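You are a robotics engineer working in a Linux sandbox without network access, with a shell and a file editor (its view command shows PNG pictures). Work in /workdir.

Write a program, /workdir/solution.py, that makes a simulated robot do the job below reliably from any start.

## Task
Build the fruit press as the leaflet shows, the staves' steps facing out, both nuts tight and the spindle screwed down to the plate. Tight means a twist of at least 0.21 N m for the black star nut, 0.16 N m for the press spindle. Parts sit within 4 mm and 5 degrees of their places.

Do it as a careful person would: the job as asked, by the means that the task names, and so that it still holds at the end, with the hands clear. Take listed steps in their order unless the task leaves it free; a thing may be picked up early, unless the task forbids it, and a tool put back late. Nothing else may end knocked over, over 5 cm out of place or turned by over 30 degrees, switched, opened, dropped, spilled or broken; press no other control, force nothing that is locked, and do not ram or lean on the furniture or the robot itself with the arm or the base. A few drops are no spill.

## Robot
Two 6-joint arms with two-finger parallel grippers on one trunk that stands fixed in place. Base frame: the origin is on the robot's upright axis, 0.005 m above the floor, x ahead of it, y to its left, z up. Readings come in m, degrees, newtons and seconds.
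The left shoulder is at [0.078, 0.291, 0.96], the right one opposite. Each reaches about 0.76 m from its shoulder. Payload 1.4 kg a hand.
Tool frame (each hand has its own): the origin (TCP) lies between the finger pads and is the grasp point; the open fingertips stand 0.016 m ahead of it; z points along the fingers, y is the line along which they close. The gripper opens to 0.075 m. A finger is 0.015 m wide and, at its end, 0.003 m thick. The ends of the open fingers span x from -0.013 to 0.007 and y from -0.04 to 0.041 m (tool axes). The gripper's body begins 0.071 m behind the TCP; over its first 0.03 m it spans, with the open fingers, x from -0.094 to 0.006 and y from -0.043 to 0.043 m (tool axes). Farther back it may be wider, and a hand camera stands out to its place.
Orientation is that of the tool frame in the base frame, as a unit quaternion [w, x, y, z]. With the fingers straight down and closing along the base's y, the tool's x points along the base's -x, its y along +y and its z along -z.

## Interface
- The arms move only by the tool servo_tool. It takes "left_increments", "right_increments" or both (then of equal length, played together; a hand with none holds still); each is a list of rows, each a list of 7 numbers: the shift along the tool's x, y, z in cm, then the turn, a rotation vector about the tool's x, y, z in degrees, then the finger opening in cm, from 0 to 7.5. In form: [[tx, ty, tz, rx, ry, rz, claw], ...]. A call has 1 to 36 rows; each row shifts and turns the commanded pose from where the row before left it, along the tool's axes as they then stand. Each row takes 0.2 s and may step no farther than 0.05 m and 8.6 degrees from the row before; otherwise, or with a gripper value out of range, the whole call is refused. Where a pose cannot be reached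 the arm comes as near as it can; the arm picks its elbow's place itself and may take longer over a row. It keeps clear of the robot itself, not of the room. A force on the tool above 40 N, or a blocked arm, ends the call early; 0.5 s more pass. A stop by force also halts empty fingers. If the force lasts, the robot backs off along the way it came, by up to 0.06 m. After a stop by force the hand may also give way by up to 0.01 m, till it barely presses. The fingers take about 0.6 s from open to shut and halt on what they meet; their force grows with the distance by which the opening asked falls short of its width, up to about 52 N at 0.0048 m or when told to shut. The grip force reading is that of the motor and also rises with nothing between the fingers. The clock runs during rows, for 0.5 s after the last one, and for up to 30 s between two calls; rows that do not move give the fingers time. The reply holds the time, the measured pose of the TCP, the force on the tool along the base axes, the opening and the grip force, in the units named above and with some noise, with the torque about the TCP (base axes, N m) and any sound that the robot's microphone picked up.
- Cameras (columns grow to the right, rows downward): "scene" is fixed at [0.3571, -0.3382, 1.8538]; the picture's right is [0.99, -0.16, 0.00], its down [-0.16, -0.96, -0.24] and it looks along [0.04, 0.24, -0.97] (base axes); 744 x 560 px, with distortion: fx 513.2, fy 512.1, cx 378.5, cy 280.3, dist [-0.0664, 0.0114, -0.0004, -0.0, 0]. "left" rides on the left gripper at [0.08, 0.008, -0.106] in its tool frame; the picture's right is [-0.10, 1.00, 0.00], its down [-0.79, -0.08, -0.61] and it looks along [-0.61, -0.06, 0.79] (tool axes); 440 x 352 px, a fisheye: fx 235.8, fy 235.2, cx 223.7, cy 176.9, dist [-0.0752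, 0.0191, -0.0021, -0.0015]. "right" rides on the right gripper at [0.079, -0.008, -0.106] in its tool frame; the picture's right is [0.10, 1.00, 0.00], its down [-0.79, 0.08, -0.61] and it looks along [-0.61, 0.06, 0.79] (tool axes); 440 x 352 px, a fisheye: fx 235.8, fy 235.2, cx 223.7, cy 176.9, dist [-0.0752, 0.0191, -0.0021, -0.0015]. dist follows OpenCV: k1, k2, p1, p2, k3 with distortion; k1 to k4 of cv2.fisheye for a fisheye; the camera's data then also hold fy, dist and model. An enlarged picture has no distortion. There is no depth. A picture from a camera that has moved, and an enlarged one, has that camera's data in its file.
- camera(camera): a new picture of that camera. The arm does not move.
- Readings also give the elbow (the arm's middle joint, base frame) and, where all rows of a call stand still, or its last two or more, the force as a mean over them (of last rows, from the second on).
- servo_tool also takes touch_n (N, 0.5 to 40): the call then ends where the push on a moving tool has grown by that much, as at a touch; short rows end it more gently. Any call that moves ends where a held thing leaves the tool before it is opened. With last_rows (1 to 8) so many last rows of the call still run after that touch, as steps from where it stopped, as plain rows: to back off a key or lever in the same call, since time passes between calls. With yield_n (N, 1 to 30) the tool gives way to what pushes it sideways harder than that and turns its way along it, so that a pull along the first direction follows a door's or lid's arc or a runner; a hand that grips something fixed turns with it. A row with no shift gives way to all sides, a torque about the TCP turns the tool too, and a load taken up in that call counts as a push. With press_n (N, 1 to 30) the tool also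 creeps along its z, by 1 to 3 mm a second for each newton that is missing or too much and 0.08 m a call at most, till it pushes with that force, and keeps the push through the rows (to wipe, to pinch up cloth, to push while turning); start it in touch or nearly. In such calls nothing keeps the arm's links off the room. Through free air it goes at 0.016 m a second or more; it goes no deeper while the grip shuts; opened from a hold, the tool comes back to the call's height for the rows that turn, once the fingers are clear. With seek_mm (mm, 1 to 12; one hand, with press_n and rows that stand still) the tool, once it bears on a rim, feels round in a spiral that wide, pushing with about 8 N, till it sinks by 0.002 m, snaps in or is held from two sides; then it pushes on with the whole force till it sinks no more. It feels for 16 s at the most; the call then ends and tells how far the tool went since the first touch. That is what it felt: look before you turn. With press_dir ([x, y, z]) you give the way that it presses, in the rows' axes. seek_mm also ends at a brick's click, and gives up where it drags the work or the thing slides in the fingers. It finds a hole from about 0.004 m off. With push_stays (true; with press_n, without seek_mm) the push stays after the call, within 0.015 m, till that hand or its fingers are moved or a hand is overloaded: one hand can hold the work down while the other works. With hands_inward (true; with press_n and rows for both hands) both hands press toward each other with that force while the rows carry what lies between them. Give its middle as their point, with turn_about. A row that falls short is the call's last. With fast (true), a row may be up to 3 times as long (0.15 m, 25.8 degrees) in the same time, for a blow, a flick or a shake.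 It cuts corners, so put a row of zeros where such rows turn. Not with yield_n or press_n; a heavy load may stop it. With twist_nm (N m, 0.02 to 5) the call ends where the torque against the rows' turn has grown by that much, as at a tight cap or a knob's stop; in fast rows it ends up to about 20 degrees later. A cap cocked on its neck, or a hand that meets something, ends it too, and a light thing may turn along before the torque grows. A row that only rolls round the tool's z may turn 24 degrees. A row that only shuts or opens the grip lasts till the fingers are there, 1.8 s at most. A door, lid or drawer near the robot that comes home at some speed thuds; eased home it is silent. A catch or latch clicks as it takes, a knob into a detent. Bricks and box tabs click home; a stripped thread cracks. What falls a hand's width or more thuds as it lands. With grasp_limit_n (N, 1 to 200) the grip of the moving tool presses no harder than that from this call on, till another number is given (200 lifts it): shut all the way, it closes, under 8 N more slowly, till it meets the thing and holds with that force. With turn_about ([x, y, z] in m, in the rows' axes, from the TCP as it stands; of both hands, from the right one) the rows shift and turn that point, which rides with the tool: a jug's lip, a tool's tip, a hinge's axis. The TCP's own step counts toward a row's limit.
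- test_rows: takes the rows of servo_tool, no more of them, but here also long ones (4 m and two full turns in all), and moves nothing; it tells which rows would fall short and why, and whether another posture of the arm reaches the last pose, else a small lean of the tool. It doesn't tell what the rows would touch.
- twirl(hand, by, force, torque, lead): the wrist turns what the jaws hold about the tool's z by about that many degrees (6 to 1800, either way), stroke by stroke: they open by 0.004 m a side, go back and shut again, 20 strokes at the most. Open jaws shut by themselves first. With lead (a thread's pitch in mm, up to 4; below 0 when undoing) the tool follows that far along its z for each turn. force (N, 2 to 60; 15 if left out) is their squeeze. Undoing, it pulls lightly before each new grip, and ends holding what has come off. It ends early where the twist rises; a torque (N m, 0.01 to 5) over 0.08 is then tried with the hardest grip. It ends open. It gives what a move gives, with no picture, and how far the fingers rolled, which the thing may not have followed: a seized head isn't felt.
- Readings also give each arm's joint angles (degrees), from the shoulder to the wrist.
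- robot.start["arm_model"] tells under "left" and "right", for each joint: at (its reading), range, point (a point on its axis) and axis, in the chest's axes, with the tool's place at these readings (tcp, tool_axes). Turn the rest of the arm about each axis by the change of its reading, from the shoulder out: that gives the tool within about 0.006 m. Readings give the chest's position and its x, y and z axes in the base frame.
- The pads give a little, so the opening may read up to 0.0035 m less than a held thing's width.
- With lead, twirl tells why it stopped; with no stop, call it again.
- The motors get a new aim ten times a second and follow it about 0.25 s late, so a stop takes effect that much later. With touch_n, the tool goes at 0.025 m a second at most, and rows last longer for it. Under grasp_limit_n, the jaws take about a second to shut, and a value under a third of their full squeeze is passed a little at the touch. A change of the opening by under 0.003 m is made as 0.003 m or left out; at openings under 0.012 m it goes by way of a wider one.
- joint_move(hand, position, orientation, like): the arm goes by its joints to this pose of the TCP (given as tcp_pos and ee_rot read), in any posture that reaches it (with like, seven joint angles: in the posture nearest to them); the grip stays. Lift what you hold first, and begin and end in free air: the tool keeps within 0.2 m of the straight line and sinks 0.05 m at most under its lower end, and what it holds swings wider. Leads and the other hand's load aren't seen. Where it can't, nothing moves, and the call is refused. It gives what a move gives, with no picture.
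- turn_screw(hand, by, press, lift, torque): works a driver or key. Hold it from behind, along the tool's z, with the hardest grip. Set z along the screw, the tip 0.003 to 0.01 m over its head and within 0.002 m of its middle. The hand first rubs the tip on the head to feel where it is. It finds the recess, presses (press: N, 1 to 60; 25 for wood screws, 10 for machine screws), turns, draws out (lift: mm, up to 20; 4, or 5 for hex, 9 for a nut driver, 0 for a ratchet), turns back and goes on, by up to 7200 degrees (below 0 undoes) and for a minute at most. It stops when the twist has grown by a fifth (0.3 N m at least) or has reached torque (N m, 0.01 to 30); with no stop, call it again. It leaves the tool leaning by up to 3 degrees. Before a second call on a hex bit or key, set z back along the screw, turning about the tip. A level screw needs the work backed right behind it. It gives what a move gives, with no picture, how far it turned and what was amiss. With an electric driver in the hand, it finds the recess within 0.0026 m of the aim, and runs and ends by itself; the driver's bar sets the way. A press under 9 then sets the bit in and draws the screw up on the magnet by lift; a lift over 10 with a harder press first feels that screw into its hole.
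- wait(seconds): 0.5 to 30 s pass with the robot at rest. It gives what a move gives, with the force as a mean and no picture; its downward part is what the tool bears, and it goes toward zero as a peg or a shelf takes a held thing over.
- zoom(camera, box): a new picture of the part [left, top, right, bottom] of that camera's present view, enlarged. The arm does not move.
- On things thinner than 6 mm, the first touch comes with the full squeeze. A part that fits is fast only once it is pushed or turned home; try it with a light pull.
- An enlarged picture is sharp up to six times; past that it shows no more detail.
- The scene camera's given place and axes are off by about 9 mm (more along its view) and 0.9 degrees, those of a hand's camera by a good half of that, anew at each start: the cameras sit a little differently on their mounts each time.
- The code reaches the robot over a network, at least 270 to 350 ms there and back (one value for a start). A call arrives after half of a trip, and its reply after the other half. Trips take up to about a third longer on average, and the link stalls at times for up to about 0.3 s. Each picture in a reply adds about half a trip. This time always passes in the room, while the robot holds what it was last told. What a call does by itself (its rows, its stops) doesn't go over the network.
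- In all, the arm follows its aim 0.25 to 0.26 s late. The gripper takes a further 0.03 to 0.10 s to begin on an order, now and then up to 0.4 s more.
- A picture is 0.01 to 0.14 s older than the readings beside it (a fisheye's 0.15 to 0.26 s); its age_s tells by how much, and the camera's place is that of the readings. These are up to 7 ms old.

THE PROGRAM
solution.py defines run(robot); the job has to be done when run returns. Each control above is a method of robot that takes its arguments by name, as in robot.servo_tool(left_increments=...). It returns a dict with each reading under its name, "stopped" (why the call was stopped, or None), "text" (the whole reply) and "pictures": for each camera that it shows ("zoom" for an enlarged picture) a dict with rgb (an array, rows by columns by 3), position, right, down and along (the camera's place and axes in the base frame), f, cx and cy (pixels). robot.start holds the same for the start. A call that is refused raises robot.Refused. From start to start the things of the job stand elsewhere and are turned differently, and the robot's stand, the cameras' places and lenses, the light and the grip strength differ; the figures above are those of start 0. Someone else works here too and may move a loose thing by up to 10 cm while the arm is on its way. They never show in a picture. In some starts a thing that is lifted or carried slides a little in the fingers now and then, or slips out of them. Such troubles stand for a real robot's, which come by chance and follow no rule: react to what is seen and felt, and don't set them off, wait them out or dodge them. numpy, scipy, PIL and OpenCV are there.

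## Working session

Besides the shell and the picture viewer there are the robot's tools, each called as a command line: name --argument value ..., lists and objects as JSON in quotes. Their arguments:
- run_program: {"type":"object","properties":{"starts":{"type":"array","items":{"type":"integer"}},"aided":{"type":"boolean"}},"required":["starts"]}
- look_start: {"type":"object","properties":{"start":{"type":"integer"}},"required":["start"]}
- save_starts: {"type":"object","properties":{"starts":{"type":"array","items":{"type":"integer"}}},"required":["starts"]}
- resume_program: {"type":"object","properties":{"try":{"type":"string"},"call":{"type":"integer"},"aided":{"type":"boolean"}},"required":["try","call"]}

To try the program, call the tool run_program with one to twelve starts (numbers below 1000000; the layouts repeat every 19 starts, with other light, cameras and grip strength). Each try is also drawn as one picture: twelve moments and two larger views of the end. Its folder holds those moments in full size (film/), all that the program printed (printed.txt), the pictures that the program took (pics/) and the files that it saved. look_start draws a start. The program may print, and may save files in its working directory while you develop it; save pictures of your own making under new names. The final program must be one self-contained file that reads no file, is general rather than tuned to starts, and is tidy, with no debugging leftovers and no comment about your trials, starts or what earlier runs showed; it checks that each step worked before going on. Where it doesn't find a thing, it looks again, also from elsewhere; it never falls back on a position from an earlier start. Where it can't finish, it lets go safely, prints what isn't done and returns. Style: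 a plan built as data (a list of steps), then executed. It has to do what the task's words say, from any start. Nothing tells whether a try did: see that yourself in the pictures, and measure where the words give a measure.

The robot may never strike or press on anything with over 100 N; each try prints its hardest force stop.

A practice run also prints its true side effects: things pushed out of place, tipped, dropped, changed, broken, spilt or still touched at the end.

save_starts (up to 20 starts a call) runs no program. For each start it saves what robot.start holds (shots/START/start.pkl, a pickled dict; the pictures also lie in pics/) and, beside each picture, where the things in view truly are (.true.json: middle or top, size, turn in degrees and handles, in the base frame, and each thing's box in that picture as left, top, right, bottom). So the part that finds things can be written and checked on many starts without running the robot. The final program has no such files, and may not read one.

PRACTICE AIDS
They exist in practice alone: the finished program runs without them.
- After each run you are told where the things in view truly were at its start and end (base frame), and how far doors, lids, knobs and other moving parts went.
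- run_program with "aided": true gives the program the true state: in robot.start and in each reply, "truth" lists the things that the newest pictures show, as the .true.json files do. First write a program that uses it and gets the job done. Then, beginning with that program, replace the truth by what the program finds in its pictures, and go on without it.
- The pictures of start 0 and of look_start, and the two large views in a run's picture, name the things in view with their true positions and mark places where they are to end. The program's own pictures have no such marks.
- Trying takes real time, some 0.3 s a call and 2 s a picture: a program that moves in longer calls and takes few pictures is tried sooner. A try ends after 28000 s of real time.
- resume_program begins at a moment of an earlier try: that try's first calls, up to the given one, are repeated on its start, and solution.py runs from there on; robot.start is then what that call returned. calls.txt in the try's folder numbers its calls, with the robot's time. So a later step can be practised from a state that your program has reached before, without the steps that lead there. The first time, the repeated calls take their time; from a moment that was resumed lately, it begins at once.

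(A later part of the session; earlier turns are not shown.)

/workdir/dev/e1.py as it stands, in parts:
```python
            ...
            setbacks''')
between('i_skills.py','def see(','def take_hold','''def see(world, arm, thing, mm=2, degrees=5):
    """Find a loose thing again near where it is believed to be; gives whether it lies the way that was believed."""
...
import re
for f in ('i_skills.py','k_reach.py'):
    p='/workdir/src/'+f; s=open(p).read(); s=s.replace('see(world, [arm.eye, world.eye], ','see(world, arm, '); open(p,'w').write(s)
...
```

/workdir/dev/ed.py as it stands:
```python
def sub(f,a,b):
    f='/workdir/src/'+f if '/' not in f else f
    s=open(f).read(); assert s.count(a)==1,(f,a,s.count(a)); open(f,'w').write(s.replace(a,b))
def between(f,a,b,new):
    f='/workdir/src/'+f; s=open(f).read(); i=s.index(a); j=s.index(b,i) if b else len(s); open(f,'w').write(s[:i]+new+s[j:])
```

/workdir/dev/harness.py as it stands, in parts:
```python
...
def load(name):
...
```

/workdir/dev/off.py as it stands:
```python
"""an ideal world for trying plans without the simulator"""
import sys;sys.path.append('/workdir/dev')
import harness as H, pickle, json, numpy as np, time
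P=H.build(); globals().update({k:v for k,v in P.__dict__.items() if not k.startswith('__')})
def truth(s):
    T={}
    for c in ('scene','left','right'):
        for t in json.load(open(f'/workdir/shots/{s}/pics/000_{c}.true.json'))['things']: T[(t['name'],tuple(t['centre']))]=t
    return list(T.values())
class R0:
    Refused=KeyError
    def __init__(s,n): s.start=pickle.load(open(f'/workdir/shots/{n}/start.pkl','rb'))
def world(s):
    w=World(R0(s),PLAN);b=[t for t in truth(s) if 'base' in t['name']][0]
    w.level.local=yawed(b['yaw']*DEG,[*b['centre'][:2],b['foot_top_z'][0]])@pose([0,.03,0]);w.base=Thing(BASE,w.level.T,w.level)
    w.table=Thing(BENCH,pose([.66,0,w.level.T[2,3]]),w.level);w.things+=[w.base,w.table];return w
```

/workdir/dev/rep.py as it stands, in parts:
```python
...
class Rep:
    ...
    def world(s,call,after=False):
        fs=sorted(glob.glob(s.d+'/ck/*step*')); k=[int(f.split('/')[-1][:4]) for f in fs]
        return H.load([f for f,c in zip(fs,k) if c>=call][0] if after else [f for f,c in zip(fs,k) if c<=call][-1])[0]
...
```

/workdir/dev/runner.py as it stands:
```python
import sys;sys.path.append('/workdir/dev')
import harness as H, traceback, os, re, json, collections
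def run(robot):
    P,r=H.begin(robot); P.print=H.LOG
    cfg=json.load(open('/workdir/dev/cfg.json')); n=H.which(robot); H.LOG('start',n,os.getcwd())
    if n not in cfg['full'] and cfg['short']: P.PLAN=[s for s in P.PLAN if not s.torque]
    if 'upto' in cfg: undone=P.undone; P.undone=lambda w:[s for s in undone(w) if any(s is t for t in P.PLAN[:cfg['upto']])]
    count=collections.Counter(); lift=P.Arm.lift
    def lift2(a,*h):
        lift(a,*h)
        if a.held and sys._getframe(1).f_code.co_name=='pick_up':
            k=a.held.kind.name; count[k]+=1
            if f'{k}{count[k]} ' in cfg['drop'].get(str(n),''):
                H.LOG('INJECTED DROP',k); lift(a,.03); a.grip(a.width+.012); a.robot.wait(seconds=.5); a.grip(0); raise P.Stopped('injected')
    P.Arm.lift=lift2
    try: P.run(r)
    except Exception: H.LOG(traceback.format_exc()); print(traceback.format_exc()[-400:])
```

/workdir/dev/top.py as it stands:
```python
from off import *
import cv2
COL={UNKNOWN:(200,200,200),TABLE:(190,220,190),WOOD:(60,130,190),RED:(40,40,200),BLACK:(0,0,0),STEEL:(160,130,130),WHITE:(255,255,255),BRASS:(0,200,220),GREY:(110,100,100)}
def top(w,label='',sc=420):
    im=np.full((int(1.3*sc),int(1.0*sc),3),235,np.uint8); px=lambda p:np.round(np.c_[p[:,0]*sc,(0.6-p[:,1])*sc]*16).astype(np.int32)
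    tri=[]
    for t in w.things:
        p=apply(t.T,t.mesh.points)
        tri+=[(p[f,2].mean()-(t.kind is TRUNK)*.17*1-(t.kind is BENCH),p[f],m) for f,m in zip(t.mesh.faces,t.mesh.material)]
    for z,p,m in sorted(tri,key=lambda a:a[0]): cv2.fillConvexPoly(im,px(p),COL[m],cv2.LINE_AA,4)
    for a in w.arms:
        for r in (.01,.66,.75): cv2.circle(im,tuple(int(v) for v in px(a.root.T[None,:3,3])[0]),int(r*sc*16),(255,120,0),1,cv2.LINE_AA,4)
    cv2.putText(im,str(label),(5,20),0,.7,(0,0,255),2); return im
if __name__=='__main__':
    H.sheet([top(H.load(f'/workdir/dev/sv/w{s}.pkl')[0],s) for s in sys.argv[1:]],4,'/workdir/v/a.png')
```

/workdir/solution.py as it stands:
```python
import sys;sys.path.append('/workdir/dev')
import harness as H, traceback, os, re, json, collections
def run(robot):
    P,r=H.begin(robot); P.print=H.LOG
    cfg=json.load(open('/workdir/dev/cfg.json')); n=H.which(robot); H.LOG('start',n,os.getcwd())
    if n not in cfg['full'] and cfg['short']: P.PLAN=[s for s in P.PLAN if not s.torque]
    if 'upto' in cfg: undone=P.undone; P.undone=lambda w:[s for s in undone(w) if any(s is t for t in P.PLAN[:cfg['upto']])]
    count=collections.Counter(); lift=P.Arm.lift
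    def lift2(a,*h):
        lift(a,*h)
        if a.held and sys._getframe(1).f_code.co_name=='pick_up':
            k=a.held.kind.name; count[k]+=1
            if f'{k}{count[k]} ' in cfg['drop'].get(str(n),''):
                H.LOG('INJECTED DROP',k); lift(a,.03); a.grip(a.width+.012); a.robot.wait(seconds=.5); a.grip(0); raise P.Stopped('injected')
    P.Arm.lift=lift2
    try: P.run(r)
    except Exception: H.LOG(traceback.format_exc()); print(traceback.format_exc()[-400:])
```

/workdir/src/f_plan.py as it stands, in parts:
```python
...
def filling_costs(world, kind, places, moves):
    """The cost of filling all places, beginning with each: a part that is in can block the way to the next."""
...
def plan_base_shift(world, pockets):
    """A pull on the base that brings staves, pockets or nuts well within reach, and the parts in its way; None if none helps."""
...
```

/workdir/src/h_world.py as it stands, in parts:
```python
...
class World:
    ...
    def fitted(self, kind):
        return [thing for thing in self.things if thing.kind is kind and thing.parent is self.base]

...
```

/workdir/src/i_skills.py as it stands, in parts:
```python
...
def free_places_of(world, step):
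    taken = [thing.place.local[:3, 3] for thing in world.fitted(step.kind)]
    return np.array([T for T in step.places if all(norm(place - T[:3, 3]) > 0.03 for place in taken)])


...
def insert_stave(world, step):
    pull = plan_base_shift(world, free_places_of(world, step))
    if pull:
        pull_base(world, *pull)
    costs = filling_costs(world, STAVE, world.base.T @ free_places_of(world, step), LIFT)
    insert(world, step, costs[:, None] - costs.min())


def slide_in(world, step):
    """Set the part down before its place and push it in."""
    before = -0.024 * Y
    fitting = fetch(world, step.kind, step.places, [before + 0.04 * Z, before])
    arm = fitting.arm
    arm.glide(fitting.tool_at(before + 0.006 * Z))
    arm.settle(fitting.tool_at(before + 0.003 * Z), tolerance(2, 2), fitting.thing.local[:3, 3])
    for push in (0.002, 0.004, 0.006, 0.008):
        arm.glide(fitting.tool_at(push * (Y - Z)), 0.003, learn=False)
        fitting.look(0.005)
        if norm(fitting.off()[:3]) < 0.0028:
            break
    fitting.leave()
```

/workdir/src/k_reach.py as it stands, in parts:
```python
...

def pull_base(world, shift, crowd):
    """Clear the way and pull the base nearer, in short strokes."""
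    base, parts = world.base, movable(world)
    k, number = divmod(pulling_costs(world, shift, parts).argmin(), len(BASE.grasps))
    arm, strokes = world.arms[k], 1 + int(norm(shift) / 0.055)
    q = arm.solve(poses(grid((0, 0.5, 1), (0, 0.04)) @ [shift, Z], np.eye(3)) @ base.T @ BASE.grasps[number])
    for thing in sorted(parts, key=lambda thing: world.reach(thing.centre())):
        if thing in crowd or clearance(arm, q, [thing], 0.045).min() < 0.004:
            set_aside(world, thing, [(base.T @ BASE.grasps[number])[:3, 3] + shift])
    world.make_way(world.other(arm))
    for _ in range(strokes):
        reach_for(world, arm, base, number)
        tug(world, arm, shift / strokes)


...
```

```bash
cd /workdir/dev; sed -n 1,62p mock.py | cut -c1-260; cd ..; ./lr 046_start2003 150 260 "settle\|fit \|seen" | head -30
```

```text
"""dry run with an ideal arm and no cameras"""
from off import *
from multiprocessing import Pool
import traceback,os
from top import top
import fuzz
loud='-v' in sys.argv
def one(s):
    out=[]; t0=time.time()
    P.LOG=(lambda *a:print(*a) if not any(k in str(a[0]) for k in ('settle','nudge','seen','dipped','pushed','stroke','watch')) else None) if loud else (lambda *a:out.append('\n    !'+str(a[2])+str(a[3][-4:])) if a[0]=='TROUBLE' else None)
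    P.print=lambda *a:out.append(' '+' '.join(a)[:60]) if 'Setback' not in a[0] else None
    hits={}; L=s; rng=np.random.default_rng(s)
    if s>=790: w,rng,note,L=fuzz.make(s); out.append(note)
    else: w,_,_=H.load(f'/workdir/dev/sv/w{s}.pkl')
    World.forget=lambda *a:None; start=top(w,s,300)
    if w.missing(BAR):
        t=[t for t in truth(s) if 'cross' in t['name']][0]; b=[t for t in truth(s) if 'press base' in t['name']][0]
        d=apply(w.base.T,(0,-.0298,0))-np.r_[b['centre'][:2],0]; w.things.append(Thing(BAR,yawed(t['yaw']*DEG,np.r_[t['centre'][:2],-.0018]+d),w.level))
    def setq(a,q):
        a.q=a.aim=q
        for link,axis,place,angle in zip(a.links,JOINT_AXES,JOINT_PLACES,q+a.give()): link.parent.local=poses(place,axis_turn(axis,angle))
    def follow(a,path,learn=True,extra=0,**o):
        path=np.array(path); who=sys._getframe(2).f_code.co_name+'/'+sys._getframe(3).f_code.co_name
        over=np.abs(np.clip(path,*JOINT_RANGE)-path).max()/DEG
        if over>0: hits['range '+who]=round(over)
        path=np.clip(path,*JOINT_RANGE)
        for t in w.obstacles(a)+[Shadow(w.other(a),.02)]:
            c=clearance(a,path[::2],[t]).min()
            if c<-.003 and not(getattr(t,'kind',0) is BENCH and c>-.008): k=who+' '+getattr(getattr(t,'kind',0),'name','arm'); hits[k]=min(hits.get(k,0),round(c*1e3))
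        setq(a,path[-1]); a.torque=np.zeros(3)
        if who.startswith('tighten') and sys._getframe(2).f_locals.get('height',1)<0: a.torque=np.ones(3)+0
    def grip(a,opening,squeeze=200):
        a.opening=float(np.clip(opening,0,WIDE_OPEN))
        if a.held: return
        a.width=a.opening
        if opening==0:
            for t in w.things:
                if len(t.kind.grasps):
                    o=inv(a.tool.T)@t.T@t.kind.grasps; m=norm(o[:,:3,3],axis=1)+.015*norm(o[:,:3,:3]-np.eye(3),axis=(1,2))
                    if m.min()<.005: a.width=t.kind.widths[(m+(t.kind.costs>=PASSING)+.01*(t.kind is STAVE and t.T[2,2]>.9 and t.kind.costs[m.argmin()]>=PASSING)*(t.kind.widths>.03)).argmin()]; out.append('' if t.parent is w.base else f' {t.kind.name[:3]}{a.ha
    Arm.follow=follow; Arm.grip=grip; Arm.regain=Arm.relax=lambda a:None; Arm.nudge=lambda a,c:setq(a,np.clip(a.q+c,*JOINT_RANGE))
    World.look=lambda *a,**k:.8; World.turned_round=lambda *a:False; World.review=lambda w:None
    for name in ('drag','pull_base'):
        f=P.__dict__.setdefault('_'+name,P.__dict__[name]); P.__dict__[name]=lambda *a,f=f,name=name:(out.append(' <'+name+'>'),f(*a))[1]
    ims=[]; d0=P.drag
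    def drag2(w,t,plan):
        up=t.kind is STAVE and t.T[2,2]>.9 and not(plan.arm.held and plan.arm.held.kind in HOOPS); d0(w,t,plan)
        if up and rng.random()<.7 and fuzz.shove(w,t,rng,.02,.06,STAVE.rests[1:3],.001): out.append('~fell')
    P.drag=drag2
    if '-p' in sys.argv:
        g=P.see; P.see=lambda w,e,t,*a:(sys._getframe(1).f_code.co_name!='reach_for' and t.kind is not STAVE or sys._getframe(1).f_code.co_name=='drag') and ims.append(top(w,f'{s} {t.kind.name}',300)) and 0
    if '-t' in sys.argv:
        def halt(w,t=None,*a): P.World=World; H.dump((w,t,0),f'/workdir/dev/sv/t{s}.pkl'); raise ValueError
        P.__dict__[os.environ.get('HALT','free_hands')]=halt
    P.World=lambda *a:w; P.World.park=World.park
    import signal
    def late(*a): raise ValueError
    signal.signal(signal.SIGALRM,late); signal.alarm(int(os.environ.get('LIMIT',450)))
    try: P.run(R0(L))
    except ValueError as e: out.append(traceback.format_exc()[-700:] if e.args else ' HALT')
    except Exception: out.append(traceback.format_exc()[-700:])
    if 'is built' not in out[-1]: H.sheet([start,top(w,s,300)],2,f'/workdir/v/f{s}.png'); P.World=World; H.dump((w,0,0),f'/workdir/dev/sv/f{s}.pkl')
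177 CHECKPOINT step1 real 474 cpu 58 MB 305
177 base shift [0. 0. 0.] 110.71 0
177 base shift [-34.07 24.57 -0. ] 113.56 1
177 base shift [-40.41 11.44 -0. ] 109.28 0
177 base shift [-41.89 -3.08 -0. ] 109.48 0
177 base shift [-56.78 40.95 -0. ] 128.21 4
177 base shift [-67.36 19.06 -0. ] 123.61 3
177 base shift [-69.81 -5.13 -0. ] 119.66 2
177 base shift [-96.22 27.23 -0. ] 128.60 3
177 base shift [-99.73 -7.33 -0. ] 124.60 2
177 base shift [-129.9 36.76 -0. ] 60.39 5
177 base shift [-134.64 -9.89 -0. ] 65.22 4
184 ways round [102, 52]
189 gripped stave 22 8.5 7.5 0.00
192 in hand [-1.34 -0.26 0.48 -0.38 -0.27 -0.05]
206 ways round [88, 31]
214 ways round [40]
219 gripped nut 76 27.7 26.8 0.00
222 in hand [-0.93 -0.12 -0.25 -0.11 -0.47 -0.04]
239 ways round [75]
246 ways round [104, 32]
250 gripped stave 4 8.5 7.5 0.00
253 in hand [0.35 -0.06 -1.16 0.01 -0.15 -0.42]
```

```bash
cd /workdir/dev; LIMIT=12 python mock.py 27 -v 2>&1 | head -24 | cut -c1-170; sed -n 57,62p harness.py | cut -c1-400
```

```text
  plan cup 7.39 [np.int64(0), np.int64(6)] right 13 lean 54 17
  plan cup 7.39 [np.int64(0), np.int64(413)] right 13 lean 54 30
  gripped cup 13 56.0 56.0 0.0007741996694509538
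  in hand [ 0.2   0.    0.38  0.   -0.78  0.  ]
  plan cup 8.88 [np.int64(0), np.int64(7)] right 450 lean 54 17
  plan cup 8.88 [np.int64(0), np.int64(414)] right 450 lean 54 31
  gripped cup 450 56.0 56.0 0.0008488235258581707
  in hand [ 0.18 -0.    0.46  0.   -0.74  0.  ]
  plan cup 10.38 [np.int64(0), np.int64(7)] right 450 lean 54 17
  plan cup 10.38 [np.int64(0), np.int64(414)] right 450 lean 54 31
  gripped cup 450 56.0 56.0 0.0008487843861548668
  in hand [ 0.18 -0.    0.46  0.   -0.74  0.  ]
  plan cup 11.88 [np.int64(0), np.int64(7)] right 450 lean 54 17
  plan cup 11.88 [np.int64(0), np.int64(414)] right 450 lean 54 31
  gripped cup 450 56.0 56.0 0.0008487843861283604
  in hand [ 0.18 -0.    0.46  0.   -0.74  0.  ]
  plan cup 13.38 [np.int64(0), np.int64(7)] right 450 lean 54 17
  plan cup 13.38 [np.int64(0), np.int64(414)] right 450 lean 54 31
  gripped cup 450 56.0 56.0 0.000848784386127958
  in hand [ 0.18 -0.    0.46  0.   -0.74  0.  ]
  plan cup 14.88 [np.int64(0), np.int64(7)] right 450 lean 54 17
  plan cup 14.88 [np.int64(0), np.int64(414)] right 450 lean 54 31
  gripped cup 450 56.0 56.0 0.0008487843861280153
  in hand [ 0.18 -0.    0.46  0.   -0.74  0.  ]
    w.steps={s.kind:s for s in P.PLAN if s.places is not None}; w.__dict__.setdefault('last_seen',[]); [a.__dict__.setdefault('flops',P.np.zeros((0,6))) for a in w.arms]; w.__dict__.setdefault('surveyed',True); [t.__dict__.setdefault('vacated',[]) for t in w.things]
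    for a in w.arms:
        if not hasattr(a,'shortfall'): a.shortfall=P.Frame(P.pose(),a.root); a.links[0].parent.parent=a.shortfall; a.stretch=1.; w.belief.loosen(a.shortfall,(7,3,2),0)
    return out
def checkpoint(world,tag,extra=None):
    if S['out']: dump((world,extra,S['calls']),f"ck/{S['calls']:04d}_{S['time']:.1f}_{tag}.pkl"); LOG('CHECKPOINT',tag,'real',round(time.time()-S['t0']),'cpu',round(time.process_time()),'MB',__import__('resource').getrusage(0).ru_maxrss>>10)
```

```bash
cd /workdir; grep -h "plan cup" runs/04[3-6]_*/log.txt /dev/null | wc -l; for d in runs/04[3-6]_*; do echo "${d#runs/} $(grep "plan cup" $d/log.txt | awk '{printf "%s ", $5}') g$(grep -c "gripped cup" $d/log.txt)"; done | awk '$2>2.5' | cut -c1-120; grep "plan [a-z ]* [0-9.]* " -o runs/04[3-6]_*/log.txt | awk '$NF>6.5' | sed 's/runs.//; s/.log.txt:plan//' | sort -u | awk '{k=$1; $1=""; a[k]=a[k] $0 ","} END{for(k in a) print k a[k]}' | sort | cut -c1-200
```

```text
41
044_start2003 7.39 7.39  g1
046_start2003 6.98 6.98  g1
043_start1013 crossbar 9.94,
043_start1014 stave 13.55, stave 20.16, stave 9.12,
043_start1015 plate 8.0, stave 11.92, stave 13.93,
043_start1018 stave 10.64, stave 57.91, stave 6.73, stave 7.21,
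043_start1019 stave 11.54,
043_start1020 spindle 10.52, spindle 10.84, spindle 22.32, spindle 8.64, stave 6.68, steel hoop 8.36,
043_start1021 stave 11.24, stave 45.22, stave 46.54, stave 7.88,
043_start1022 spindle 8.12,
043_start1023 stave 49.34, stave 6.94,
044_start1014 stave 20.24, stave 8.68,
044_start1018 stave 48.72, stave 8.19,
044_start2002 stave 11.45, stave 21.59, stave 22.17,
044_start2003 cup 7.39,
044_start2022 stave 12.38, stave 14.05,
044_start26 plate 8.36, stave 15.01, stave 15.39,
044_start27 stave 14.26, stave 18.18,
044_start37 plate 9.42,
044_start44 stave 12.49, stave 15.24, stave 16.14, stave 16.95, stave 21.42, stave 47.7, stave 48.58, stave 9.52, stave 9.56,
045_start1018 stave 10.65, stave 29.41, stave 47.57, stave 7.4, stave 7.44, stave 7.64,
045_start26 stave 12.84, stave 15.37, stave 7.08, stave 7.14, stave 7.18, stave 7.34, steel hoop 11.63,
045_start27 stave 14.13, steel hoop 11.43, steel hoop 8.22,
045_start49 stave 11.22, stave 17.6, stave 7.28, stave 8.33,
045_start8 stave 13.91, steel hoop 8.65,
046_start1024 stave 13.79,
046_start1025 spindle 8.07, stave 16.55,
046_start1028 spindle 8.0, stave 48.23, stave 49.6,
046_start1029 stave 50.73, stave 8.16,
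046_start1033 stave 14.95, stave 15.16,
046_start2003 black hoop 7.88, black hoop 8.39, cup 6.98, stave 48.74, stave 7.7,
```

```bash
cd /workdir/dev; cat > e2.py <<'E'
from ed import *
sub('i_skills.py','''    pull = plan_base_shift(world, free_places_of(world, step))
    if pull:
        pull_base(world, *pull)
    costs =''','''    bring_base_near(world)
    costs =''')
sub('i_skills.py','''    before = -0.024 * Y
''','''    if filling_costs(world, step.kind, world.base.T @ step.places[:1], []).min() > 3 and not world.fitted(STAVE):
        bring_base_near(world)
    before = -0.024 * Y
''')
sub('k_reach.py','''def pull_base(''','''def bring_base_near(world):
    if pull := plan_base_shift(world, free_places_of(world, world.steps[STAVE])):
        pull_base(world, *pull)


def pull_base(''')
E
python e2.py; cat > t_cup.py <<'E'
from rep import *
for f in sorted(glob.glob('/workdir/runs/04[3-6]_*/ck/*step0.pkl')):
    w=H.load(f)[0]; print(f.split('/')[3][9:],round(filling_costs(w,CUP,w.base.T@w.steps[CUP].places[:1],[]).min(),1),end='; ')
E
python t_cup.py; echo; (time python mock.py 27) 2>&1 | tail -8 | cut -c1-300
```

```text
1012 0.0; 1013 0.1; 1014 0.0; 1015 0.0; 1016 0.0; 1017 0.0; 1018 0.0; 1019 0.0; 1020 0.0; 1021 0.0; 1022 0.0; 1023 0.0; 1024 0.0; 1025 0.0; 1026 0.0; 1027 0.0; 1028 0.0; 1029 0.0; 1030 0.0; 1031 0.0; 1032 0.1; 1033 0.0; 1034 0.2; 2003 4.5; 
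27 <pull_base> l nutL l nutL l cupL
    !the right arm finds no free way['<lambda>:44', 'pull_base:25', 'reach_for:35', 'move:58'] <pull_base> l l r basR(2.0) basR(2.0) basR(2.0) cupL l l l l l l l staL(0.9) r l blaL blaL blaR steR steR plaL croL nutL nutL spiR OK 89s {'lift/start_thread crossbar': -5, 'move/make_way crossbar': -3}

real	1m30.025s
user	1m28.764s
sys	0m1.160s
```

```bash
cd /workdir; python dev/build.py | grep -v UNDEFINED; cp solution.py versions/v4.py; rm -rf versions/src_v4; cp -r src versions/src_v4; cat dev/cfg.json; cp dev/runner.py solution.py; df -h /workdir | tail -1; du -sh runs
```

```text
unused local hook_poses way
/workdir/solution.py 2751 lines; longest 150
{"short":false,"full":[],"drop":{}}
/dev/vda        252G   19G   63G  23% /
17G	runs
```

run_program --starts '[1035,1036,1037,1038,1039,1040,1041,1042,1043,1044,1045,1046]'

```text
start 1035: the program ran to its end; ended at 3232 s after 1860 calls; force stops 0; side effects: none; picture: runs/047_start1035/film.png
truly, at the start (base frame, m): fruit press base middle [0.578, -0.07, 0.836], turned -93.0 degrees; white juice cup middle [0.399, -0.114, 0.749], turned 165.0 degrees; oak stave middle [0.45, 0.35, 0.78], turned -65.0 degrees; oak stave middle [0.386, 0.173, 0.78], turned -16.0 degrees; oak stave middle [0.417, 0.065, 0.78], turned 6.0 degrees; oak stave middle [0.503, 0.358, 0.78], turned -85.0 degrees; oak stave middle [0.557, 0.172, 0.78], turned 91.0 degrees; oak stave middle [0.544, 0.116, 0.78], turned 96.0 degrees; oak stave middle [0.406, 0.02, 0.78], turned -7.0 degrees; oak stave middle [0.573, 0.329, 0.78], turned -30.0 degrees; wide black hoop middle [0.661, 0.197, 0.74], turned -97.0 degrees; narrow steel hoop middle [0.688, -0.427, 0.74], turned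 137.0 degrees; oak pressing plate middle [0.47, -0.282, 0.78], turned -75.0 degrees; red crossbar middle [0.367, -0.303, 0.743], turned -93.0 degrees; black star nut middle [0.37, 0.114, 0.74], turned -50.0 degrees; black star nut middle [0.37, -0.045, 0.74], turned -102.0 degrees
truly, at the end (base frame, m): fruit press base middle [0.578, -0.07, 0.836], turned -93.0 degrees; white juice cup middle [0.494, -0.065, 0.765], turned 100.0 degrees; oak stave middle [0.667, -0.074, 0.842], turned -92.0 degrees; oak stave middle [0.652, -0.033, 0.842], turned -47.0 degrees; oak stave middle [0.55, -0.069, 0.842], turned 87.0 degrees; oak stave middle [0.647, -0.115, 0.842], turned -138.0 degrees; oak stave middle [0.569, -0.029, 0.842], turned 42.0 degrees; oak stave middle [0.565, -0.111, 0.842], turned 132.0 degrees; oak stave middle [0.611, -0.014, 0.842], turned -3.0 degrees; oak stave middle [0.605, -0.128, 0.842], turned 177.0 degrees; wide black hoop middle [0.608, -0.07, 0.818], turned 177.0 degrees; narrow steel hoop middle [0.608, -0.072, 0.875], turned 178.0 degrees; oak pressing plate middle [0.608, -0.073, 0.858], turned -58.0 degrees; red crossbar middle [0.608, -0.071, 0.923], turned -93.0 degrees; black star nut middle [0.603, -0.174, 0.936], turned -91.0 degrees; black star nut middle [0.613, 0.03, 0.936], turned -95.0 degrees

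start 1036: the program ran to its end; ended at 4110 s after 2314 calls; force stops 0; side effects: none; picture: runs/047_start1036/film.png
truly, at the start (base frame, m): fruit press base middle [0.688, 0.049, 0.85], turned -83.0 degrees; white juice cup middle [0.489, -0.038, 0.764], turned 75.0 degrees; oak stave middle [0.549, 0.442, 0.794], turned 32.0 degrees; oak stave middle [0.499, 0.181, 0.794], turned 178.0 degrees; oak stave middle [0.736, 0.235, 0.794], turned -128.0 degrees; oak stave middle [0.464, 0.503, 0.794], turned 78.0 degrees; oak stave middle [0.449, 0.195, 0.794], turned -124.0 degrees; oak stave middle [0.666, 0.203, 0.794], turned 0.0 degrees; oak stave middle [0.664, 0.35, 0.794], turned 120.0 degrees; oak stave middle [0.446, 0.272, 0.794], turned -8.0 degrees; wide black hoop middle [0.813, 0.422, 0.755], turned -67.0 degrees; narrow steel hoop middle [0.864, -0.271, 0.755], turned 168.0 degrees; oak pressing plate middle [0.572, -0.163, 0.795], turned -77.0 degrees; red crossbar middle [0.48, -0.272, 0.758], turned -82.0 degrees; black star nut middle [0.492, 0.118, 0.755], turned 142.0 degrees; black star nut middle [0.483, 0.06, 0.755], turned 16.0 degrees
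truly, at the end (base frame, m): fruit press base middle [0.574, 0.046, 0.85], turned -82.0 degrees; white juice cup middle [0.491, 0.032, 0.78], turned 41.0 degrees; oak stave middle [0.596, 0.108, 0.856], turned 8.0 degrees; oak stave middle [0.612, -0.007, 0.856], turned -172.0 degrees; oak stave middle [0.57, 0.003, 0.856], turned 144.0 degrees; oak stave middle [0.558, 0.085, 0.856], turned 54.0 degrees; oak stave middle [0.651, 0.015, 0.856], turned -127.0 degrees; oak stave middle [0.639, 0.097, 0.856], turned -36.0 degrees; oak stave middle [0.546, 0.041, 0.856], turned 99.0 degrees; oak stave middle [0.662, 0.059, 0.856], turned -81.0 degrees; wide black hoop middle [0.603, 0.052, 0.833], turned 9.0 degrees; narrow steel hoop middle [0.604, 0.049, 0.89], turned -172.0 degrees; oak pressing plate middle [0.604, 0.05, 0.873], turned -161.0 degrees; red crossbar middle [0.605, 0.049, 0.938], turned -82.0 degrees; black star nut middle [0.619, -0.051, 0.951], turned 60.0 degrees; black star nut middle [0.589, 0.151, 0.951], turned 29.0 degrees

start 1037: the program ran to its end; ended at 1903 s after 1248 calls; force stops 0; side effects: none; picture: runs/047_start1037/film.png
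truly, at the start (base frame, m): fruit press base middle [0.558, -0.097, 0.835], turned -96.0 degrees; white juice cup middle [0.369, -0.165, 0.748], turned 165.0 degrees; oak stave middle [0.373, 0.161, 0.779], turned -128.0 degrees; oak stave middle [0.489, 0.403, 0.779], turned -167.0 degrees; oak stave middle [0.559, 0.338, 0.779], turned -69.0 degrees; oak stave middle [0.652, 0.051, 0.779], turned -161.0 degrees; oak stave middle [0.385, 0.232, 0.779], turned -16.0 degrees; oak stave middle [0.403, -0.021, 0.779], turned -106.0 degrees; oak stave middle [0.453, 0.329, 0.779], turned 165.0 degrees; oak stave middle [0.531, 0.123, 0.779], turned 138.0 degrees; wide black hoop middle [0.697, 0.262, 0.739], turned -10.0 degrees; narrow steel hoop middle [0.681, -0.42, 0.739], turned -165.0 degrees; oak pressing plate middle [0.449, -0.308, 0.779], turned -64.0 degrees; red crossbar middle [0.313, -0.389, 0.742], turned 89.0 degrees; black star nut middle [0.391, -0.075, 0.739], turned 144.0 degrees; black star nut middle [0.414, 0.043, 0.739], turned -26.0 degrees
truly, at the end (base frame, m): fruit press base middle [0.558, -0.097, 0.835], turned -96.0 degrees; white juice cup middle [0.472, -0.087, 0.764], turned 87.0 degrees; oak stave middle [0.582, -0.158, 0.841], turned 175.0 degrees; oak stave middle [0.543, -0.137, 0.841], turned 130.0 degrees; oak stave middle [0.594, -0.042, 0.841], turned -6.0 degrees; oak stave middle [0.625, -0.145, 0.841], turned -141.0 degrees; oak stave middle [0.646, -0.106, 0.841], turned -96.0 degrees; oak stave middle [0.633, -0.064, 0.841], turned -51.0 degrees; oak stave middle [0.53, -0.094, 0.841], turned 84.0 degrees; oak stave middle [0.552, -0.055, 0.841], turned 39.0 degrees; wide black hoop middle [0.587, -0.099, 0.817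], turned -6.0 degrees; narrow steel hoop middle [0.611, -0.363, 0.739], turned -139.0 degrees; oak pressing plate middle [0.449, -0.308, 0.779], turned -64.0 degrees; red crossbar middle [0.313, -0.389, 0.742], turned 89.0 degrees; black star nut middle [0.391, -0.075, 0.739], turned 144.0 degrees; black star nut middle [0.414, 0.043, 0.739], turned -26.0 degrees

start 1038: the program ran to its end; ended at 3107 s after 1830 calls; force stops 0; side effects: none; picture: runs/047_start1038/film.png
truly, at the start (base frame, m): fruit press base middle [0.574, 0.093, 0.838], turned -82.0 degrees; white juice cup middle [0.404, -0.028, 0.752], turned -78.0 degrees; oak stave middle [0.546, 0.283, 0.782], turned -179.0 degrees; oak stave middle [0.522, 0.379, 0.782], turned 50.0 degrees; oak stave middle [0.411, 0.193, 0.782], turned -95.0 degrees; oak stave middle [0.391, 0.059, 0.782], turned -139.0 degrees; oak stave middle [0.741, 0.213, 0.782], turned -76.0 degrees; oak stave middle [0.328, 0.228, 0.782], turned -169.0 degrees; oak stave middle [0.317, 0.451, 0.782], turned -52.0 degrees; oak stave middle [0.322, 0.188, 0.782], turned 1.0 degrees; wide black hoop middle [0.725, 0.446, 0.743], turned -48.0 degrees; narrow steel hoop middle [0.657, -0.18, 0.743], turned 114.0 degrees; oak pressing plate middle [0.48, -0.126, 0.783], turned -78.0 degrees; red crossbar middle [0.392, -0.202, 0.746], turned -88.0 degrees; black star nut middle [0.35, 0.142, 0.743], turned -162.0 degrees; black star nut middle [0.327, 0.327, 0.743], turned 151.0 degrees
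truly, at the end (base frame, m): fruit press base middle [0.574, 0.093, 0.838], turned -82.0 degrees; white juice cup middle [0.49, 0.082, 0.768], turned -139.0 degrees; oak stave middle [0.612, 0.04, 0.844], turned -172.0 degrees; oak stave middle [0.558, 0.133, 0.844], turned 53.0 degrees; oak stave middle [0.597, 0.155, 0.844], turned 7.0 degrees; oak stave middle [0.569, 0.051, 0.844], turned 143.0 degrees; oak stave middle [0.64, 0.144, 0.844], turned -38.0 degrees; oak stave middle [0.662, 0.105, 0.844], turned -82.0 degrees; oak stave middle [0.546, 0.089, 0.844], turned 98.0 degrees; oak stave middle [0.65, 0.062, 0.844], turned -127.0 degrees; wide black hoop middle [0.604, 0.099, 0.821], turned 8.0 degrees; narrow steel hoop middle [0.604, 0.097, 0.878], turned 8.0 degrees; oak pressing plate middle [0.604, 0.097, 0.861], turned -127.0 degrees; red crossbar middle [0.604, 0.098, 0.926], turned -82.0 degrees; black star nut middle [0.617, -0.004, 0.939], turned 112.0 degrees; black star nut middle [0.59, 0.198, 0.939], turned 23.0 degrees

start 1039: the program ran to its end; ended at 2916 s after 1748 calls; force stops 0; side effects: none; picture: runs/047_start1039/film.png
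truly, at the start (base frame, m): fruit press base middle [0.535, 0.108, 0.834], turned -73.0 degrees; white juice cup middle [0.447, 0.334, 0.748], turned 9.0 degrees; oak stave middle [0.283, 0.195, 0.778], turned 105.0 degrees; oak stave middle [0.407, 0.445, 0.778], turned -128.0 degrees; oak stave middle [0.304, 0.503, 0.778], turned -77.0 degrees; oak stave middle [0.538, 0.288, 0.778], turned 129.0 degrees; oak stave middle [0.633, 0.332, 0.778], turned -21.0 degrees; oak stave middle [0.351, 0.065, 0.778], turned -34.0 degrees; oak stave middle [0.27, 0.318, 0.778], turned 137.0 degrees; oak stave middle [0.243, 0.428, 0.778], turned 51.0 degrees; wide black hoop middle [0.538, 0.502, 0.739], turned -176.0 degrees; narrow steel hoop middle [0.625, -0.174, 0.739], turned -100.0 degrees; oak pressing plate middle [0.449, -0.14, 0.779], turned -103.0 degrees; red crossbar middle [0.347, -0.204, 0.742], turned -79.0 degrees; black star nut middle [0.29, 0.074, 0.739], turned 139.0 degrees; black star nut middle [0.331, -0.015, 0.739], turned -31.0 degrees
truly, at the end (base frame, m): fruit press base middle [0.535, 0.108, 0.834], turned -73.0 degrees; white juice cup middle [0.454, 0.084, 0.764], turned 40.0 degrees; oak stave middle [0.512, 0.144, 0.84], turned 62.0 degrees; oak stave middle [0.507, 0.1, 0.84], turned 106.0 degrees; oak stave middle [0.615, 0.088, 0.84], turned -119.0 degrees; oak stave middle [0.536, 0.065, 0.84], turned 151.0 degrees; oak stave middle [0.62, 0.134, 0.84], turned -73.0 degrees; oak stave middle [0.547, 0.173, 0.84], turned 16.0 degrees; oak stave middle [0.592, 0.168, 0.84], turned -29.0 degrees; oak stave middle [0.58, 0.06, 0.84], turned -163.0 degrees; wide black hoop middle [0.564, 0.116, 0.817], turned -163.0 degrees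; narrow steel hoop middle [0.564, 0.116, 0.874], turned -163.0 degrees; oak pressing plate middle [0.565, 0.114, 0.857], turned -161.0 degrees; red crossbar middle [0.564, 0.117, 0.922], turned -73.0 degrees; black star nut middle [0.534, 0.214, 0.935], turned -142.0 degrees; black star nut middle [0.592, 0.019, 0.935], turned 27.0 degrees

start 1040: the program ran to its end; ended at 3087 s after 1948 calls; force stops 0; side effects: none; picture: runs/047_start1040/film.png
truly, at the start (base frame, m): fruit press base middle [0.618, -0.067, 0.847], turned -89.0 degrees; white juice cup middle [0.451, -0.161, 0.76], turned 172.0 degrees; oak stave middle [0.546, 0.226, 0.791], turned -84.0 degrees; oak stave middle [0.404, 0.364, 0.791], turned -154.0 degrees; oak stave middle [0.431, -0.012, 0.791], turned -171.0 degrees; oak stave middle [0.387, 0.284, 0.791], turned -3.0 degrees; oak stave middle [0.541, 0.394, 0.791], turned 71.0 degrees; oak stave middle [0.49, 0.236, 0.799], turned -89.0 degrees; oak stave middle [0.548, 0.343, 0.791], turned 135.0 degrees; oak stave middle [0.461, 0.03, 0.791], turned -155.0 degrees; wide black hoop middle [0.675, 0.185, 0.751], turned -87.0 degrees; narrow steel hoop middle [0.673, -0.311, 0.751], turned 108.0 degrees; oak pressing plate middle [0.508, -0.28, 0.791], turned -95.0 degrees; red crossbar middle [0.395, -0.451, 0.754], turned 77.0 degrees; black star nut middle [0.385, 0.072, 0.751], turned 152.0 degrees; black star nut middle [0.411, -0.076, 0.751], turned -110.0 degrees
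truly, at the end (base frame, m): fruit press base middle [0.618, -0.067, 0.847], turned -89.0 degrees; white juice cup middle [0.534, -0.067, 0.776], turned -174.0 degrees; oak stave middle [0.691, -0.108, 0.853], turned -134.0 degrees; oak stave middle [0.649, -0.126, 0.853], turned -178.0 degrees; oak stave middle [0.607, -0.109, 0.853], turned 137.0 degrees; oak stave middle [0.69, -0.025, 0.853], turned -44.0 degrees; oak stave middle [0.606, -0.026, 0.853], turned 46.0 degrees; oak stave middle [0.648, -0.008, 0.853], turned 0.0 degrees; oak stave middle [0.589, -0.068, 0.853], turned 91.0 degrees; oak stave middle [0.707, -0.065, 0.853], turned -89.0 degrees; wide black hoop middle [0.648, -0.066, 0.829], turned 1.0 degrees; narrow steel hoop middle [0.648, -0.067, 0.886], turned -179.0 degrees; oak pressing plate middle [0.65, -0.065, 0.869], turned -99.0 degrees; red crossbar middle [0.648, -0.066, 0.934], turned 90.0 degrees; black star nut middle [0.65, -0.169, 0.947], turned 114.0 degrees; black star nut middle [0.647, 0.035, 0.947], turned -107.0 degrees

start 1041: the program ran to its end; ended at 3900 s after 1976 calls; force stops 0; side effects: none; picture: runs/047_start1041/film.png
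truly, at the start (base frame, m): fruit press base middle [0.678, -0.088, 0.852], turned -79.0 degrees; white juice cup middle [0.503, -0.191, 0.766], turned -165.0 degrees; oak stave middle [0.427, 0.194, 0.796], turned -49.0 degrees; oak stave middle [0.458, 0.071, 0.796], turned 8.0 degrees; oak stave middle [0.536, 0.343, 0.796], turned 96.0 degrees; oak stave middle [0.497, -0.1, 0.796], turned -148.0 degrees; oak stave middle [0.437, 0.337, 0.796], turned 158.0 degrees; oak stave middle [0.61, 0.092, 0.796], turned 137.0 degrees; oak stave middle [0.499, 0.029, 0.796], turned 32.0 degrees; oak stave middle [0.43, 0.113, 0.796], turned -92.0 degrees; wide black hoop middle [0.722, 0.19, 0.757], turned -82.0 degrees; narrow steel hoop middle [0.755, -0.332, 0.757], turned 15.0 degrees; oak pressing plate middle [0.587, -0.299, 0.797], turned -85.0 degrees; red crossbar middle [0.5, -0.424, 0.76], turned -93.0 degrees; black star nut middle [0.504, -0.03, 0.757], turned -13.0 degrees; black star nut middle [0.43, 0.009, 0.757], turned 166.0 degrees
truly, at the end (base frame, m): fruit press base middle [0.593, -0.11, 0.852], turned -78.0 degrees; white juice cup middle [0.508, -0.126, 0.782], turned 175.0 degrees; oak stave middle [0.679, -0.092, 0.858], turned -78.0 degrees; oak stave middle [0.574, -0.07, 0.859], turned 56.0 degrees; oak stave middle [0.637, -0.139, 0.863], turned -113.0 degrees; oak stave middle [0.632, -0.165, 0.86], turned -169.0 degrees; oak stave middle [0.59, -0.157, 0.859], turned 147.0 degrees; oak stave middle [0.568, -0.11, 0.861], turned 102.0 degrees; oak stave middle [0.611, -0.047, 0.858], turned 11.0 degrees; oak stave middle [0.654, -0.055, 0.858], turned -34.0 degrees; wide black hoop middle [0.623, -0.105, 0.835], turned 11.0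 degrees; narrow steel hoop middle [0.627, -0.167, 0.835], turned -17.0 degrees; oak pressing plate middle [0.587, -0.299, 0.797], turned -85.0 degrees; red crossbar middle [0.5, -0.424, 0.76], turned -93.0 degrees; black star nut middle [0.591, -0.645, 0.757], turned -90.0 degrees; black star nut middle [0.43, 0.009, 0.757], turned 166.0 degrees

start 1042: the program ran to its end; ended at 3494 s after 2005 calls; force stops 0; side effects: none; picture: runs/047_start1042/film.png
truly, at the start (base frame, m): fruit press base middle [0.613, -0.137, 0.835], turned -100.0 degrees; white juice cup middle [0.384, -0.176, 0.749], turned -137.0 degrees; oak stave middle [0.638, 0.094, 0.779], turned -118.0 degrees; oak stave middle [0.517, 0.346, 0.779], turned 86.0 degrees; oak stave middle [0.458, -0.043, 0.779], turned -109.0 degrees; oak stave middle [0.42, 0.197, 0.779], turned -79.0 degrees; oak stave middle [0.596, 0.234, 0.779], turned 130.0 degrees; oak stave middle [0.422, 0.275, 0.779], turned -171.0 degrees; oak stave middle [0.618, 0.289, 0.779], turned -130.0 degrees; oak stave middle [0.387, 0.075, 0.779], turned -118.0 degrees; wide black hoop middle [0.727, 0.231, 0.74], turned -97.0 degrees; narrow steel hoop middle [0.642, -0.429, 0.74], turned 121.0 degrees; oak pressing plate middle [0.474, -0.322, 0.78], turned -96.0 degrees; red crossbar middle [0.371, -0.353, 0.743], turned 82.0 degrees; black star nut middle [0.461, 0.021, 0.74], turned 104.0 degrees; black star nut middle [0.375, -0.003, 0.74], turned 93.0 degrees
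truly, at the end (base frame, m): fruit press base middle [0.613, -0.137, 0.835], turned -100.0 degrees; white juice cup middle [0.53, -0.122, 0.765], turned 168.0 degrees; oak stave middle [0.633, -0.2, 0.841], turned 170.0 degrees; oak stave middle [0.653, -0.085, 0.841], turned -10.0 degrees; oak stave middle [0.7, -0.153, 0.841], turned -100.0 degrees; oak stave middle [0.691, -0.109, 0.841], turned -55.0 degrees; oak stave middle [0.61, -0.095, 0.841], turned 35.0 degrees; oak stave middle [0.595, -0.176, 0.841], turned 125.0 degrees; oak stave middle [0.585, -0.132, 0.841], turned 80.0 degrees; oak stave middle [0.676, -0.191, 0.841], turned -145.0 degrees; wide black hoop middle [0.642, -0.142, 0.818], turned -10.0 degrees; narrow steel hoop middle [0.642, -0.142, 0.875], turned 170.0 degrees; oak pressing plate middle [0.643, -0.143, 0.858], turned -102.0 degrees; red crossbar middle [0.642, -0.142, 0.923], turned 80.0 degrees; black star nut middle [0.624, -0.243, 0.936], turned 48.0 degrees; black star nut middle [0.661, -0.042, 0.936], turned 121.0 degrees

start 1043: the program ran to its end; ended at 3118 s after 1765 calls; force stops 0; side effects: none; picture: runs/047_start1043/film.png
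truly, at the start (base frame, m): fruit press base middle [0.565, -0.127, 0.841], turned -101.0 degrees; white juice cup middle [0.352, -0.219, 0.755], turned 95.0 degrees; oak stave middle [0.399, 0.3, 0.785], turned -129.0 degrees; oak stave middle [0.346, 0.183, 0.785], turned -36.0 degrees; oak stave middle [0.354, 0.067, 0.785], turned 98.0 degrees; oak stave middle [0.392, -0.011, 0.785], turned -57.0 degrees; oak stave middle [0.495, 0.087, 0.785], turned -120.0 degrees; oak stave middle [0.548, 0.265, 0.785], turned -22.0 degrees; oak stave middle [0.737, 0.046, 0.785], turned 119.0 degrees; oak stave middle [0.442, 0.352, 0.785], turned 166.0 degrees; wide black hoop middle [0.6, 0.124, 0.746], turned -93.0 degrees; narrow steel hoop middle [0.596, -0.472, 0.746], turned -65.0 degrees; oak pressing plate middle [0.413, -0.331, 0.786], turned -90.0 degrees; red crossbar middle [0.323, -0.514, 0.749], turned -94.0 degrees; black star nut middle [0.385, -0.077, 0.746], turned -61.0 degrees; black star nut middle [0.331, -0.131, 0.746], turned -176.0 degrees
truly, at the end (base frame, m): fruit press base middle [0.565, -0.127, 0.841], turned -101.0 degrees; white juice cup middle [0.482, -0.111, 0.771], turned 117.0 degrees; oak stave middle [0.628, -0.18, 0.847], turned -146.0 degrees; oak stave middle [0.652, -0.143, 0.847], turned -102.0 degrees; oak stave middle [0.606, -0.075, 0.847], turned -9.0 degrees; oak stave middle [0.547, -0.165, 0.847], turned 124.0 degrees; oak stave middle [0.584, -0.19, 0.847], turned 169.0 degrees; oak stave middle [0.537, -0.122, 0.847], turned 80.0 degrees; oak stave middle [0.643, -0.099, 0.847], turned -56.0 degrees; oak stave middle [0.562, -0.084, 0.847], turned 34.0 degrees; wide black hoop middle [0.594, -0.132, 0.824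], turned 169.0 degrees; narrow steel hoop middle [0.594, -0.131, 0.881], turned -10.0 degrees; oak pressing plate middle [0.595, -0.133, 0.864], turned -85.0 degrees; red crossbar middle [0.595, -0.132, 0.929], turned -101.0 degrees; black star nut middle [0.613, -0.032, 0.942], turned -73.0 degrees; black star nut middle [0.576, -0.233, 0.942], turned 116.0 degrees

start 1044: the program ran to its end; ended at 3528 s after 2086 calls; force stops 0; side effects: none; picture: runs/047_start1044/film.png
truly, at the start (base frame, m): fruit press base middle [0.592, -0.103, 0.847], turned -94.0 degrees; white juice cup middle [0.401, -0.173, 0.761], turned -116.0 degrees; oak stave middle [0.398, 0.057, 0.791], turned -25.0 degrees; oak stave middle [0.408, 0.195, 0.791], turned 139.0 degrees; oak stave middle [0.444, -0.018, 0.791], turned 89.0 degrees; oak stave middle [0.54, 0.345, 0.791], turned 175.0 degrees; oak stave middle [0.602, 0.316, 0.791], turned 157.0 degrees; oak stave middle [0.751, -0.012, 0.791], turned -57.0 degrees; oak stave middle [0.558, 0.412, 0.791], turned 52.0 degrees; oak stave middle [0.435, 0.255, 0.791], turned 4.0 degrees; wide black hoop middle [0.668, 0.178, 0.752], turned 76.0 degrees; narrow steel hoop middle [0.664, -0.385, 0.752], turned -107.0 degrees; oak pressing plate middle [0.494, -0.294, 0.792], turned -95.0 degrees; red crossbar middle [0.382, -0.364, 0.755], turned -93.0 degrees; black star nut middle [0.397, -0.005, 0.752], turned 125.0 degrees; black star nut middle [0.437, -0.074, 0.752], turned 173.0 degrees
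truly, at the end (base frame, m): fruit press base middle [0.557, -0.101, 0.847], turned -95.0 degrees; white juice cup middle [0.472, -0.092, 0.777], turned 165.0 degrees; oak stave middle [0.592, -0.045, 0.853], turned -5.0 degrees; oak stave middle [0.582, -0.161, 0.853], turned 175.0 degrees; oak stave middle [0.645, -0.108, 0.853], turned -95.0 degrees; oak stave middle [0.624, -0.148, 0.853], turned -140.0 degrees; oak stave middle [0.542, -0.141, 0.853], turned 130.0 degrees; oak stave middle [0.632, -0.066, 0.853], turned -50.0 degrees; oak stave middle [0.528, -0.099, 0.853], turned 85.0 degrees; oak stave middle [0.549, -0.058, 0.853], turned 40.0 degrees; wide black hoop middle [0.586, -0.103, 0.83], turned -5.0 degrees; narrow steel hoop middle [0.587, -0.104, 0.887], turned -5.0 degrees; oak pressing plate middle [0.587, -0.103, 0.87], turned -99.0 degrees; red crossbar middle [0.586, -0.102, 0.935], turned -95.0 degrees; black star nut middle [0.577, -0.205, 0.948], turned 47.0 degrees; black star nut middle [0.595, -0.002, 0.948], turned 168.0 degrees

start 1045: the program ran to its end; ended at 4193 s after 2325 calls; force stops 0; side effects: none; picture: runs/047_start1045/film.png
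truly, at the start (base frame, m): fruit press base middle [0.715, -0.073, 0.846], turned -84.0 degrees; white juice cup middle [0.56, -0.322, 0.759], turned 168.0 degrees; oak stave middle [0.558, 0.329, 0.79], turned 146.0 degrees; oak stave middle [0.544, 0.054, 0.79], turned 12.0 degrees; oak stave middle [0.485, 0.04, 0.79], turned -130.0 degrees; oak stave middle [0.476, 0.17, 0.79], turned 155.0 degrees; oak stave middle [0.689, 0.319, 0.79], turned -41.0 degrees; oak stave middle [0.647, 0.164, 0.79], turned 101.0 degrees; oak stave middle [0.558, 0.003, 0.79], turned -81.0 degrees; oak stave middle [0.472, 0.219, 0.79], turned 161.0 degrees; wide black hoop middle [0.749, 0.185, 0.75], turned -90.0 degrees; narrow steel hoop middle [0.819, -0.343, 0.75], turned -81.0 degrees; oak pressing plate middle [0.663, -0.319, 0.79], turned 98.0 degrees; red crossbar middle [0.747, -0.517, 0.753], turned 177.0 degrees; black star nut middle [0.535, -0.193, 0.75], turned -113.0 degrees; black star nut middle [0.528, -0.122, 0.75], turned 11.0 degrees
truly, at the end (base frame, m): fruit press base middle [0.598, -0.091, 0.846], turned -85.0 degrees; white juice cup middle [0.513, -0.098, 0.775], turned -169.0 degrees; oak stave middle [0.57, -0.094, 0.852], turned 96.0 degrees; oak stave middle [0.623, -0.03, 0.852], turned 5.0 degrees; oak stave middle [0.59, -0.133, 0.852], turned 140.0 degrees; oak stave middle [0.686, -0.083, 0.852], turned -85.0 degrees; oak stave middle [0.666, -0.043, 0.852], turned -40.0 degrees; oak stave middle [0.634, -0.147, 0.852], turned -174.0 degrees; oak stave middle [0.583, -0.051, 0.852], turned 49.0 degrees; oak stave middle [0.673, -0.126, 0.852], turned -130.0 degrees; wide black hoop middle [0.627, -0.088, 0.828], turned 6.0 degrees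; narrow steel hoop middle [0.628, -0.088, 0.885], turned 5.0 degrees; oak pressing plate middle [0.627, -0.087, 0.868], turned 80.0 degrees; red crossbar middle [0.629, -0.088, 0.933], turned 95.0 degrees; black star nut middle [0.618, 0.013, 0.946], turned -123.0 degrees; black star nut middle [0.637, -0.19, 0.946], turned 5.0 degrees

start 1046: the program ran to its end; ended at 3324 s after 1938 calls; force stops 0; side effects: none; picture: runs/047_start1046/film.png
truly, at the start (base frame, m): fruit press base middle [0.547, -0.051, 0.842], turned -85.0 degrees; white juice cup middle [0.368, -0.086, 0.756], turned -85.0 degrees; oak stave middle [0.688, 0.298, 0.786], turned -6.0 degrees; oak stave middle [0.345, 0.388, 0.786], turned -171.0 degrees; oak stave middle [0.531, 0.34, 0.786], turned 165.0 degrees; oak stave middle [0.342, 0.354, 0.786], turned -172.0 degrees; oak stave middle [0.286, 0.285, 0.786], turned 18.0 degrees; oak stave middle [0.403, 0.364, 0.786], turned -62.0 degrees; oak stave middle [0.308, 0.18, 0.786], turned 85.0 degrees; oak stave middle [0.469, 0.132, 0.786], turned -31.0 degrees; wide black hoop middle [0.598, 0.181, 0.747], turned 3.0 degrees; narrow steel hoop middle [0.627, -0.299, 0.747], turned -85.0 degrees; oak pressing plate middle [0.416, -0.284, 0.787], turned -97.0 degrees; red crossbar middle [0.321, -0.271, 0.75], turned -86.0 degrees; black star nut middle [0.382, 0.054, 0.747], turned 78.0 degrees; black star nut middle [0.381, -0.004, 0.747], turned -92.0 degrees
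truly, at the end (base frame, m): fruit press base middle [0.547, -0.051, 0.842], turned -85.0 degrees; white juice cup middle [0.463, -0.058, 0.772], turned -172.0 degrees; oak stave middle [0.635, -0.043, 0.848], turned -84.0 degrees; oak stave middle [0.54, -0.093, 0.848], turned 141.0 degrees; oak stave middle [0.519, -0.054, 0.848], turned 95.0 degrees; oak stave middle [0.583, -0.107, 0.848], turned -175.0 degrees; oak stave middle [0.533, -0.011, 0.848], turned 50.0 degrees; oak stave middle [0.623, -0.086, 0.848], turned -130.0 degrees; oak stave middle [0.572, 0.009, 0.848], turned 5.0 degrees; oak stave middle [0.614, -0.004, 0.848], turned -40.0 degrees; wide black hoop middle [0.577, -0.048, 0.825], turned 5.0 degrees; narrow steel hoop middle [0.577, -0.049, 0.882], turned 5.0 degrees; oak pressing plate middle [0.577, -0.049, 0.865], turned -86.0 degrees; red crossbar middle [0.576, -0.049, 0.93], turned -85.0 degrees; black star nut middle [0.568, 0.053, 0.943], turned 92.0 degrees; black star nut middle [0.587, -0.15, 0.943], turned -120.0 degrees
```

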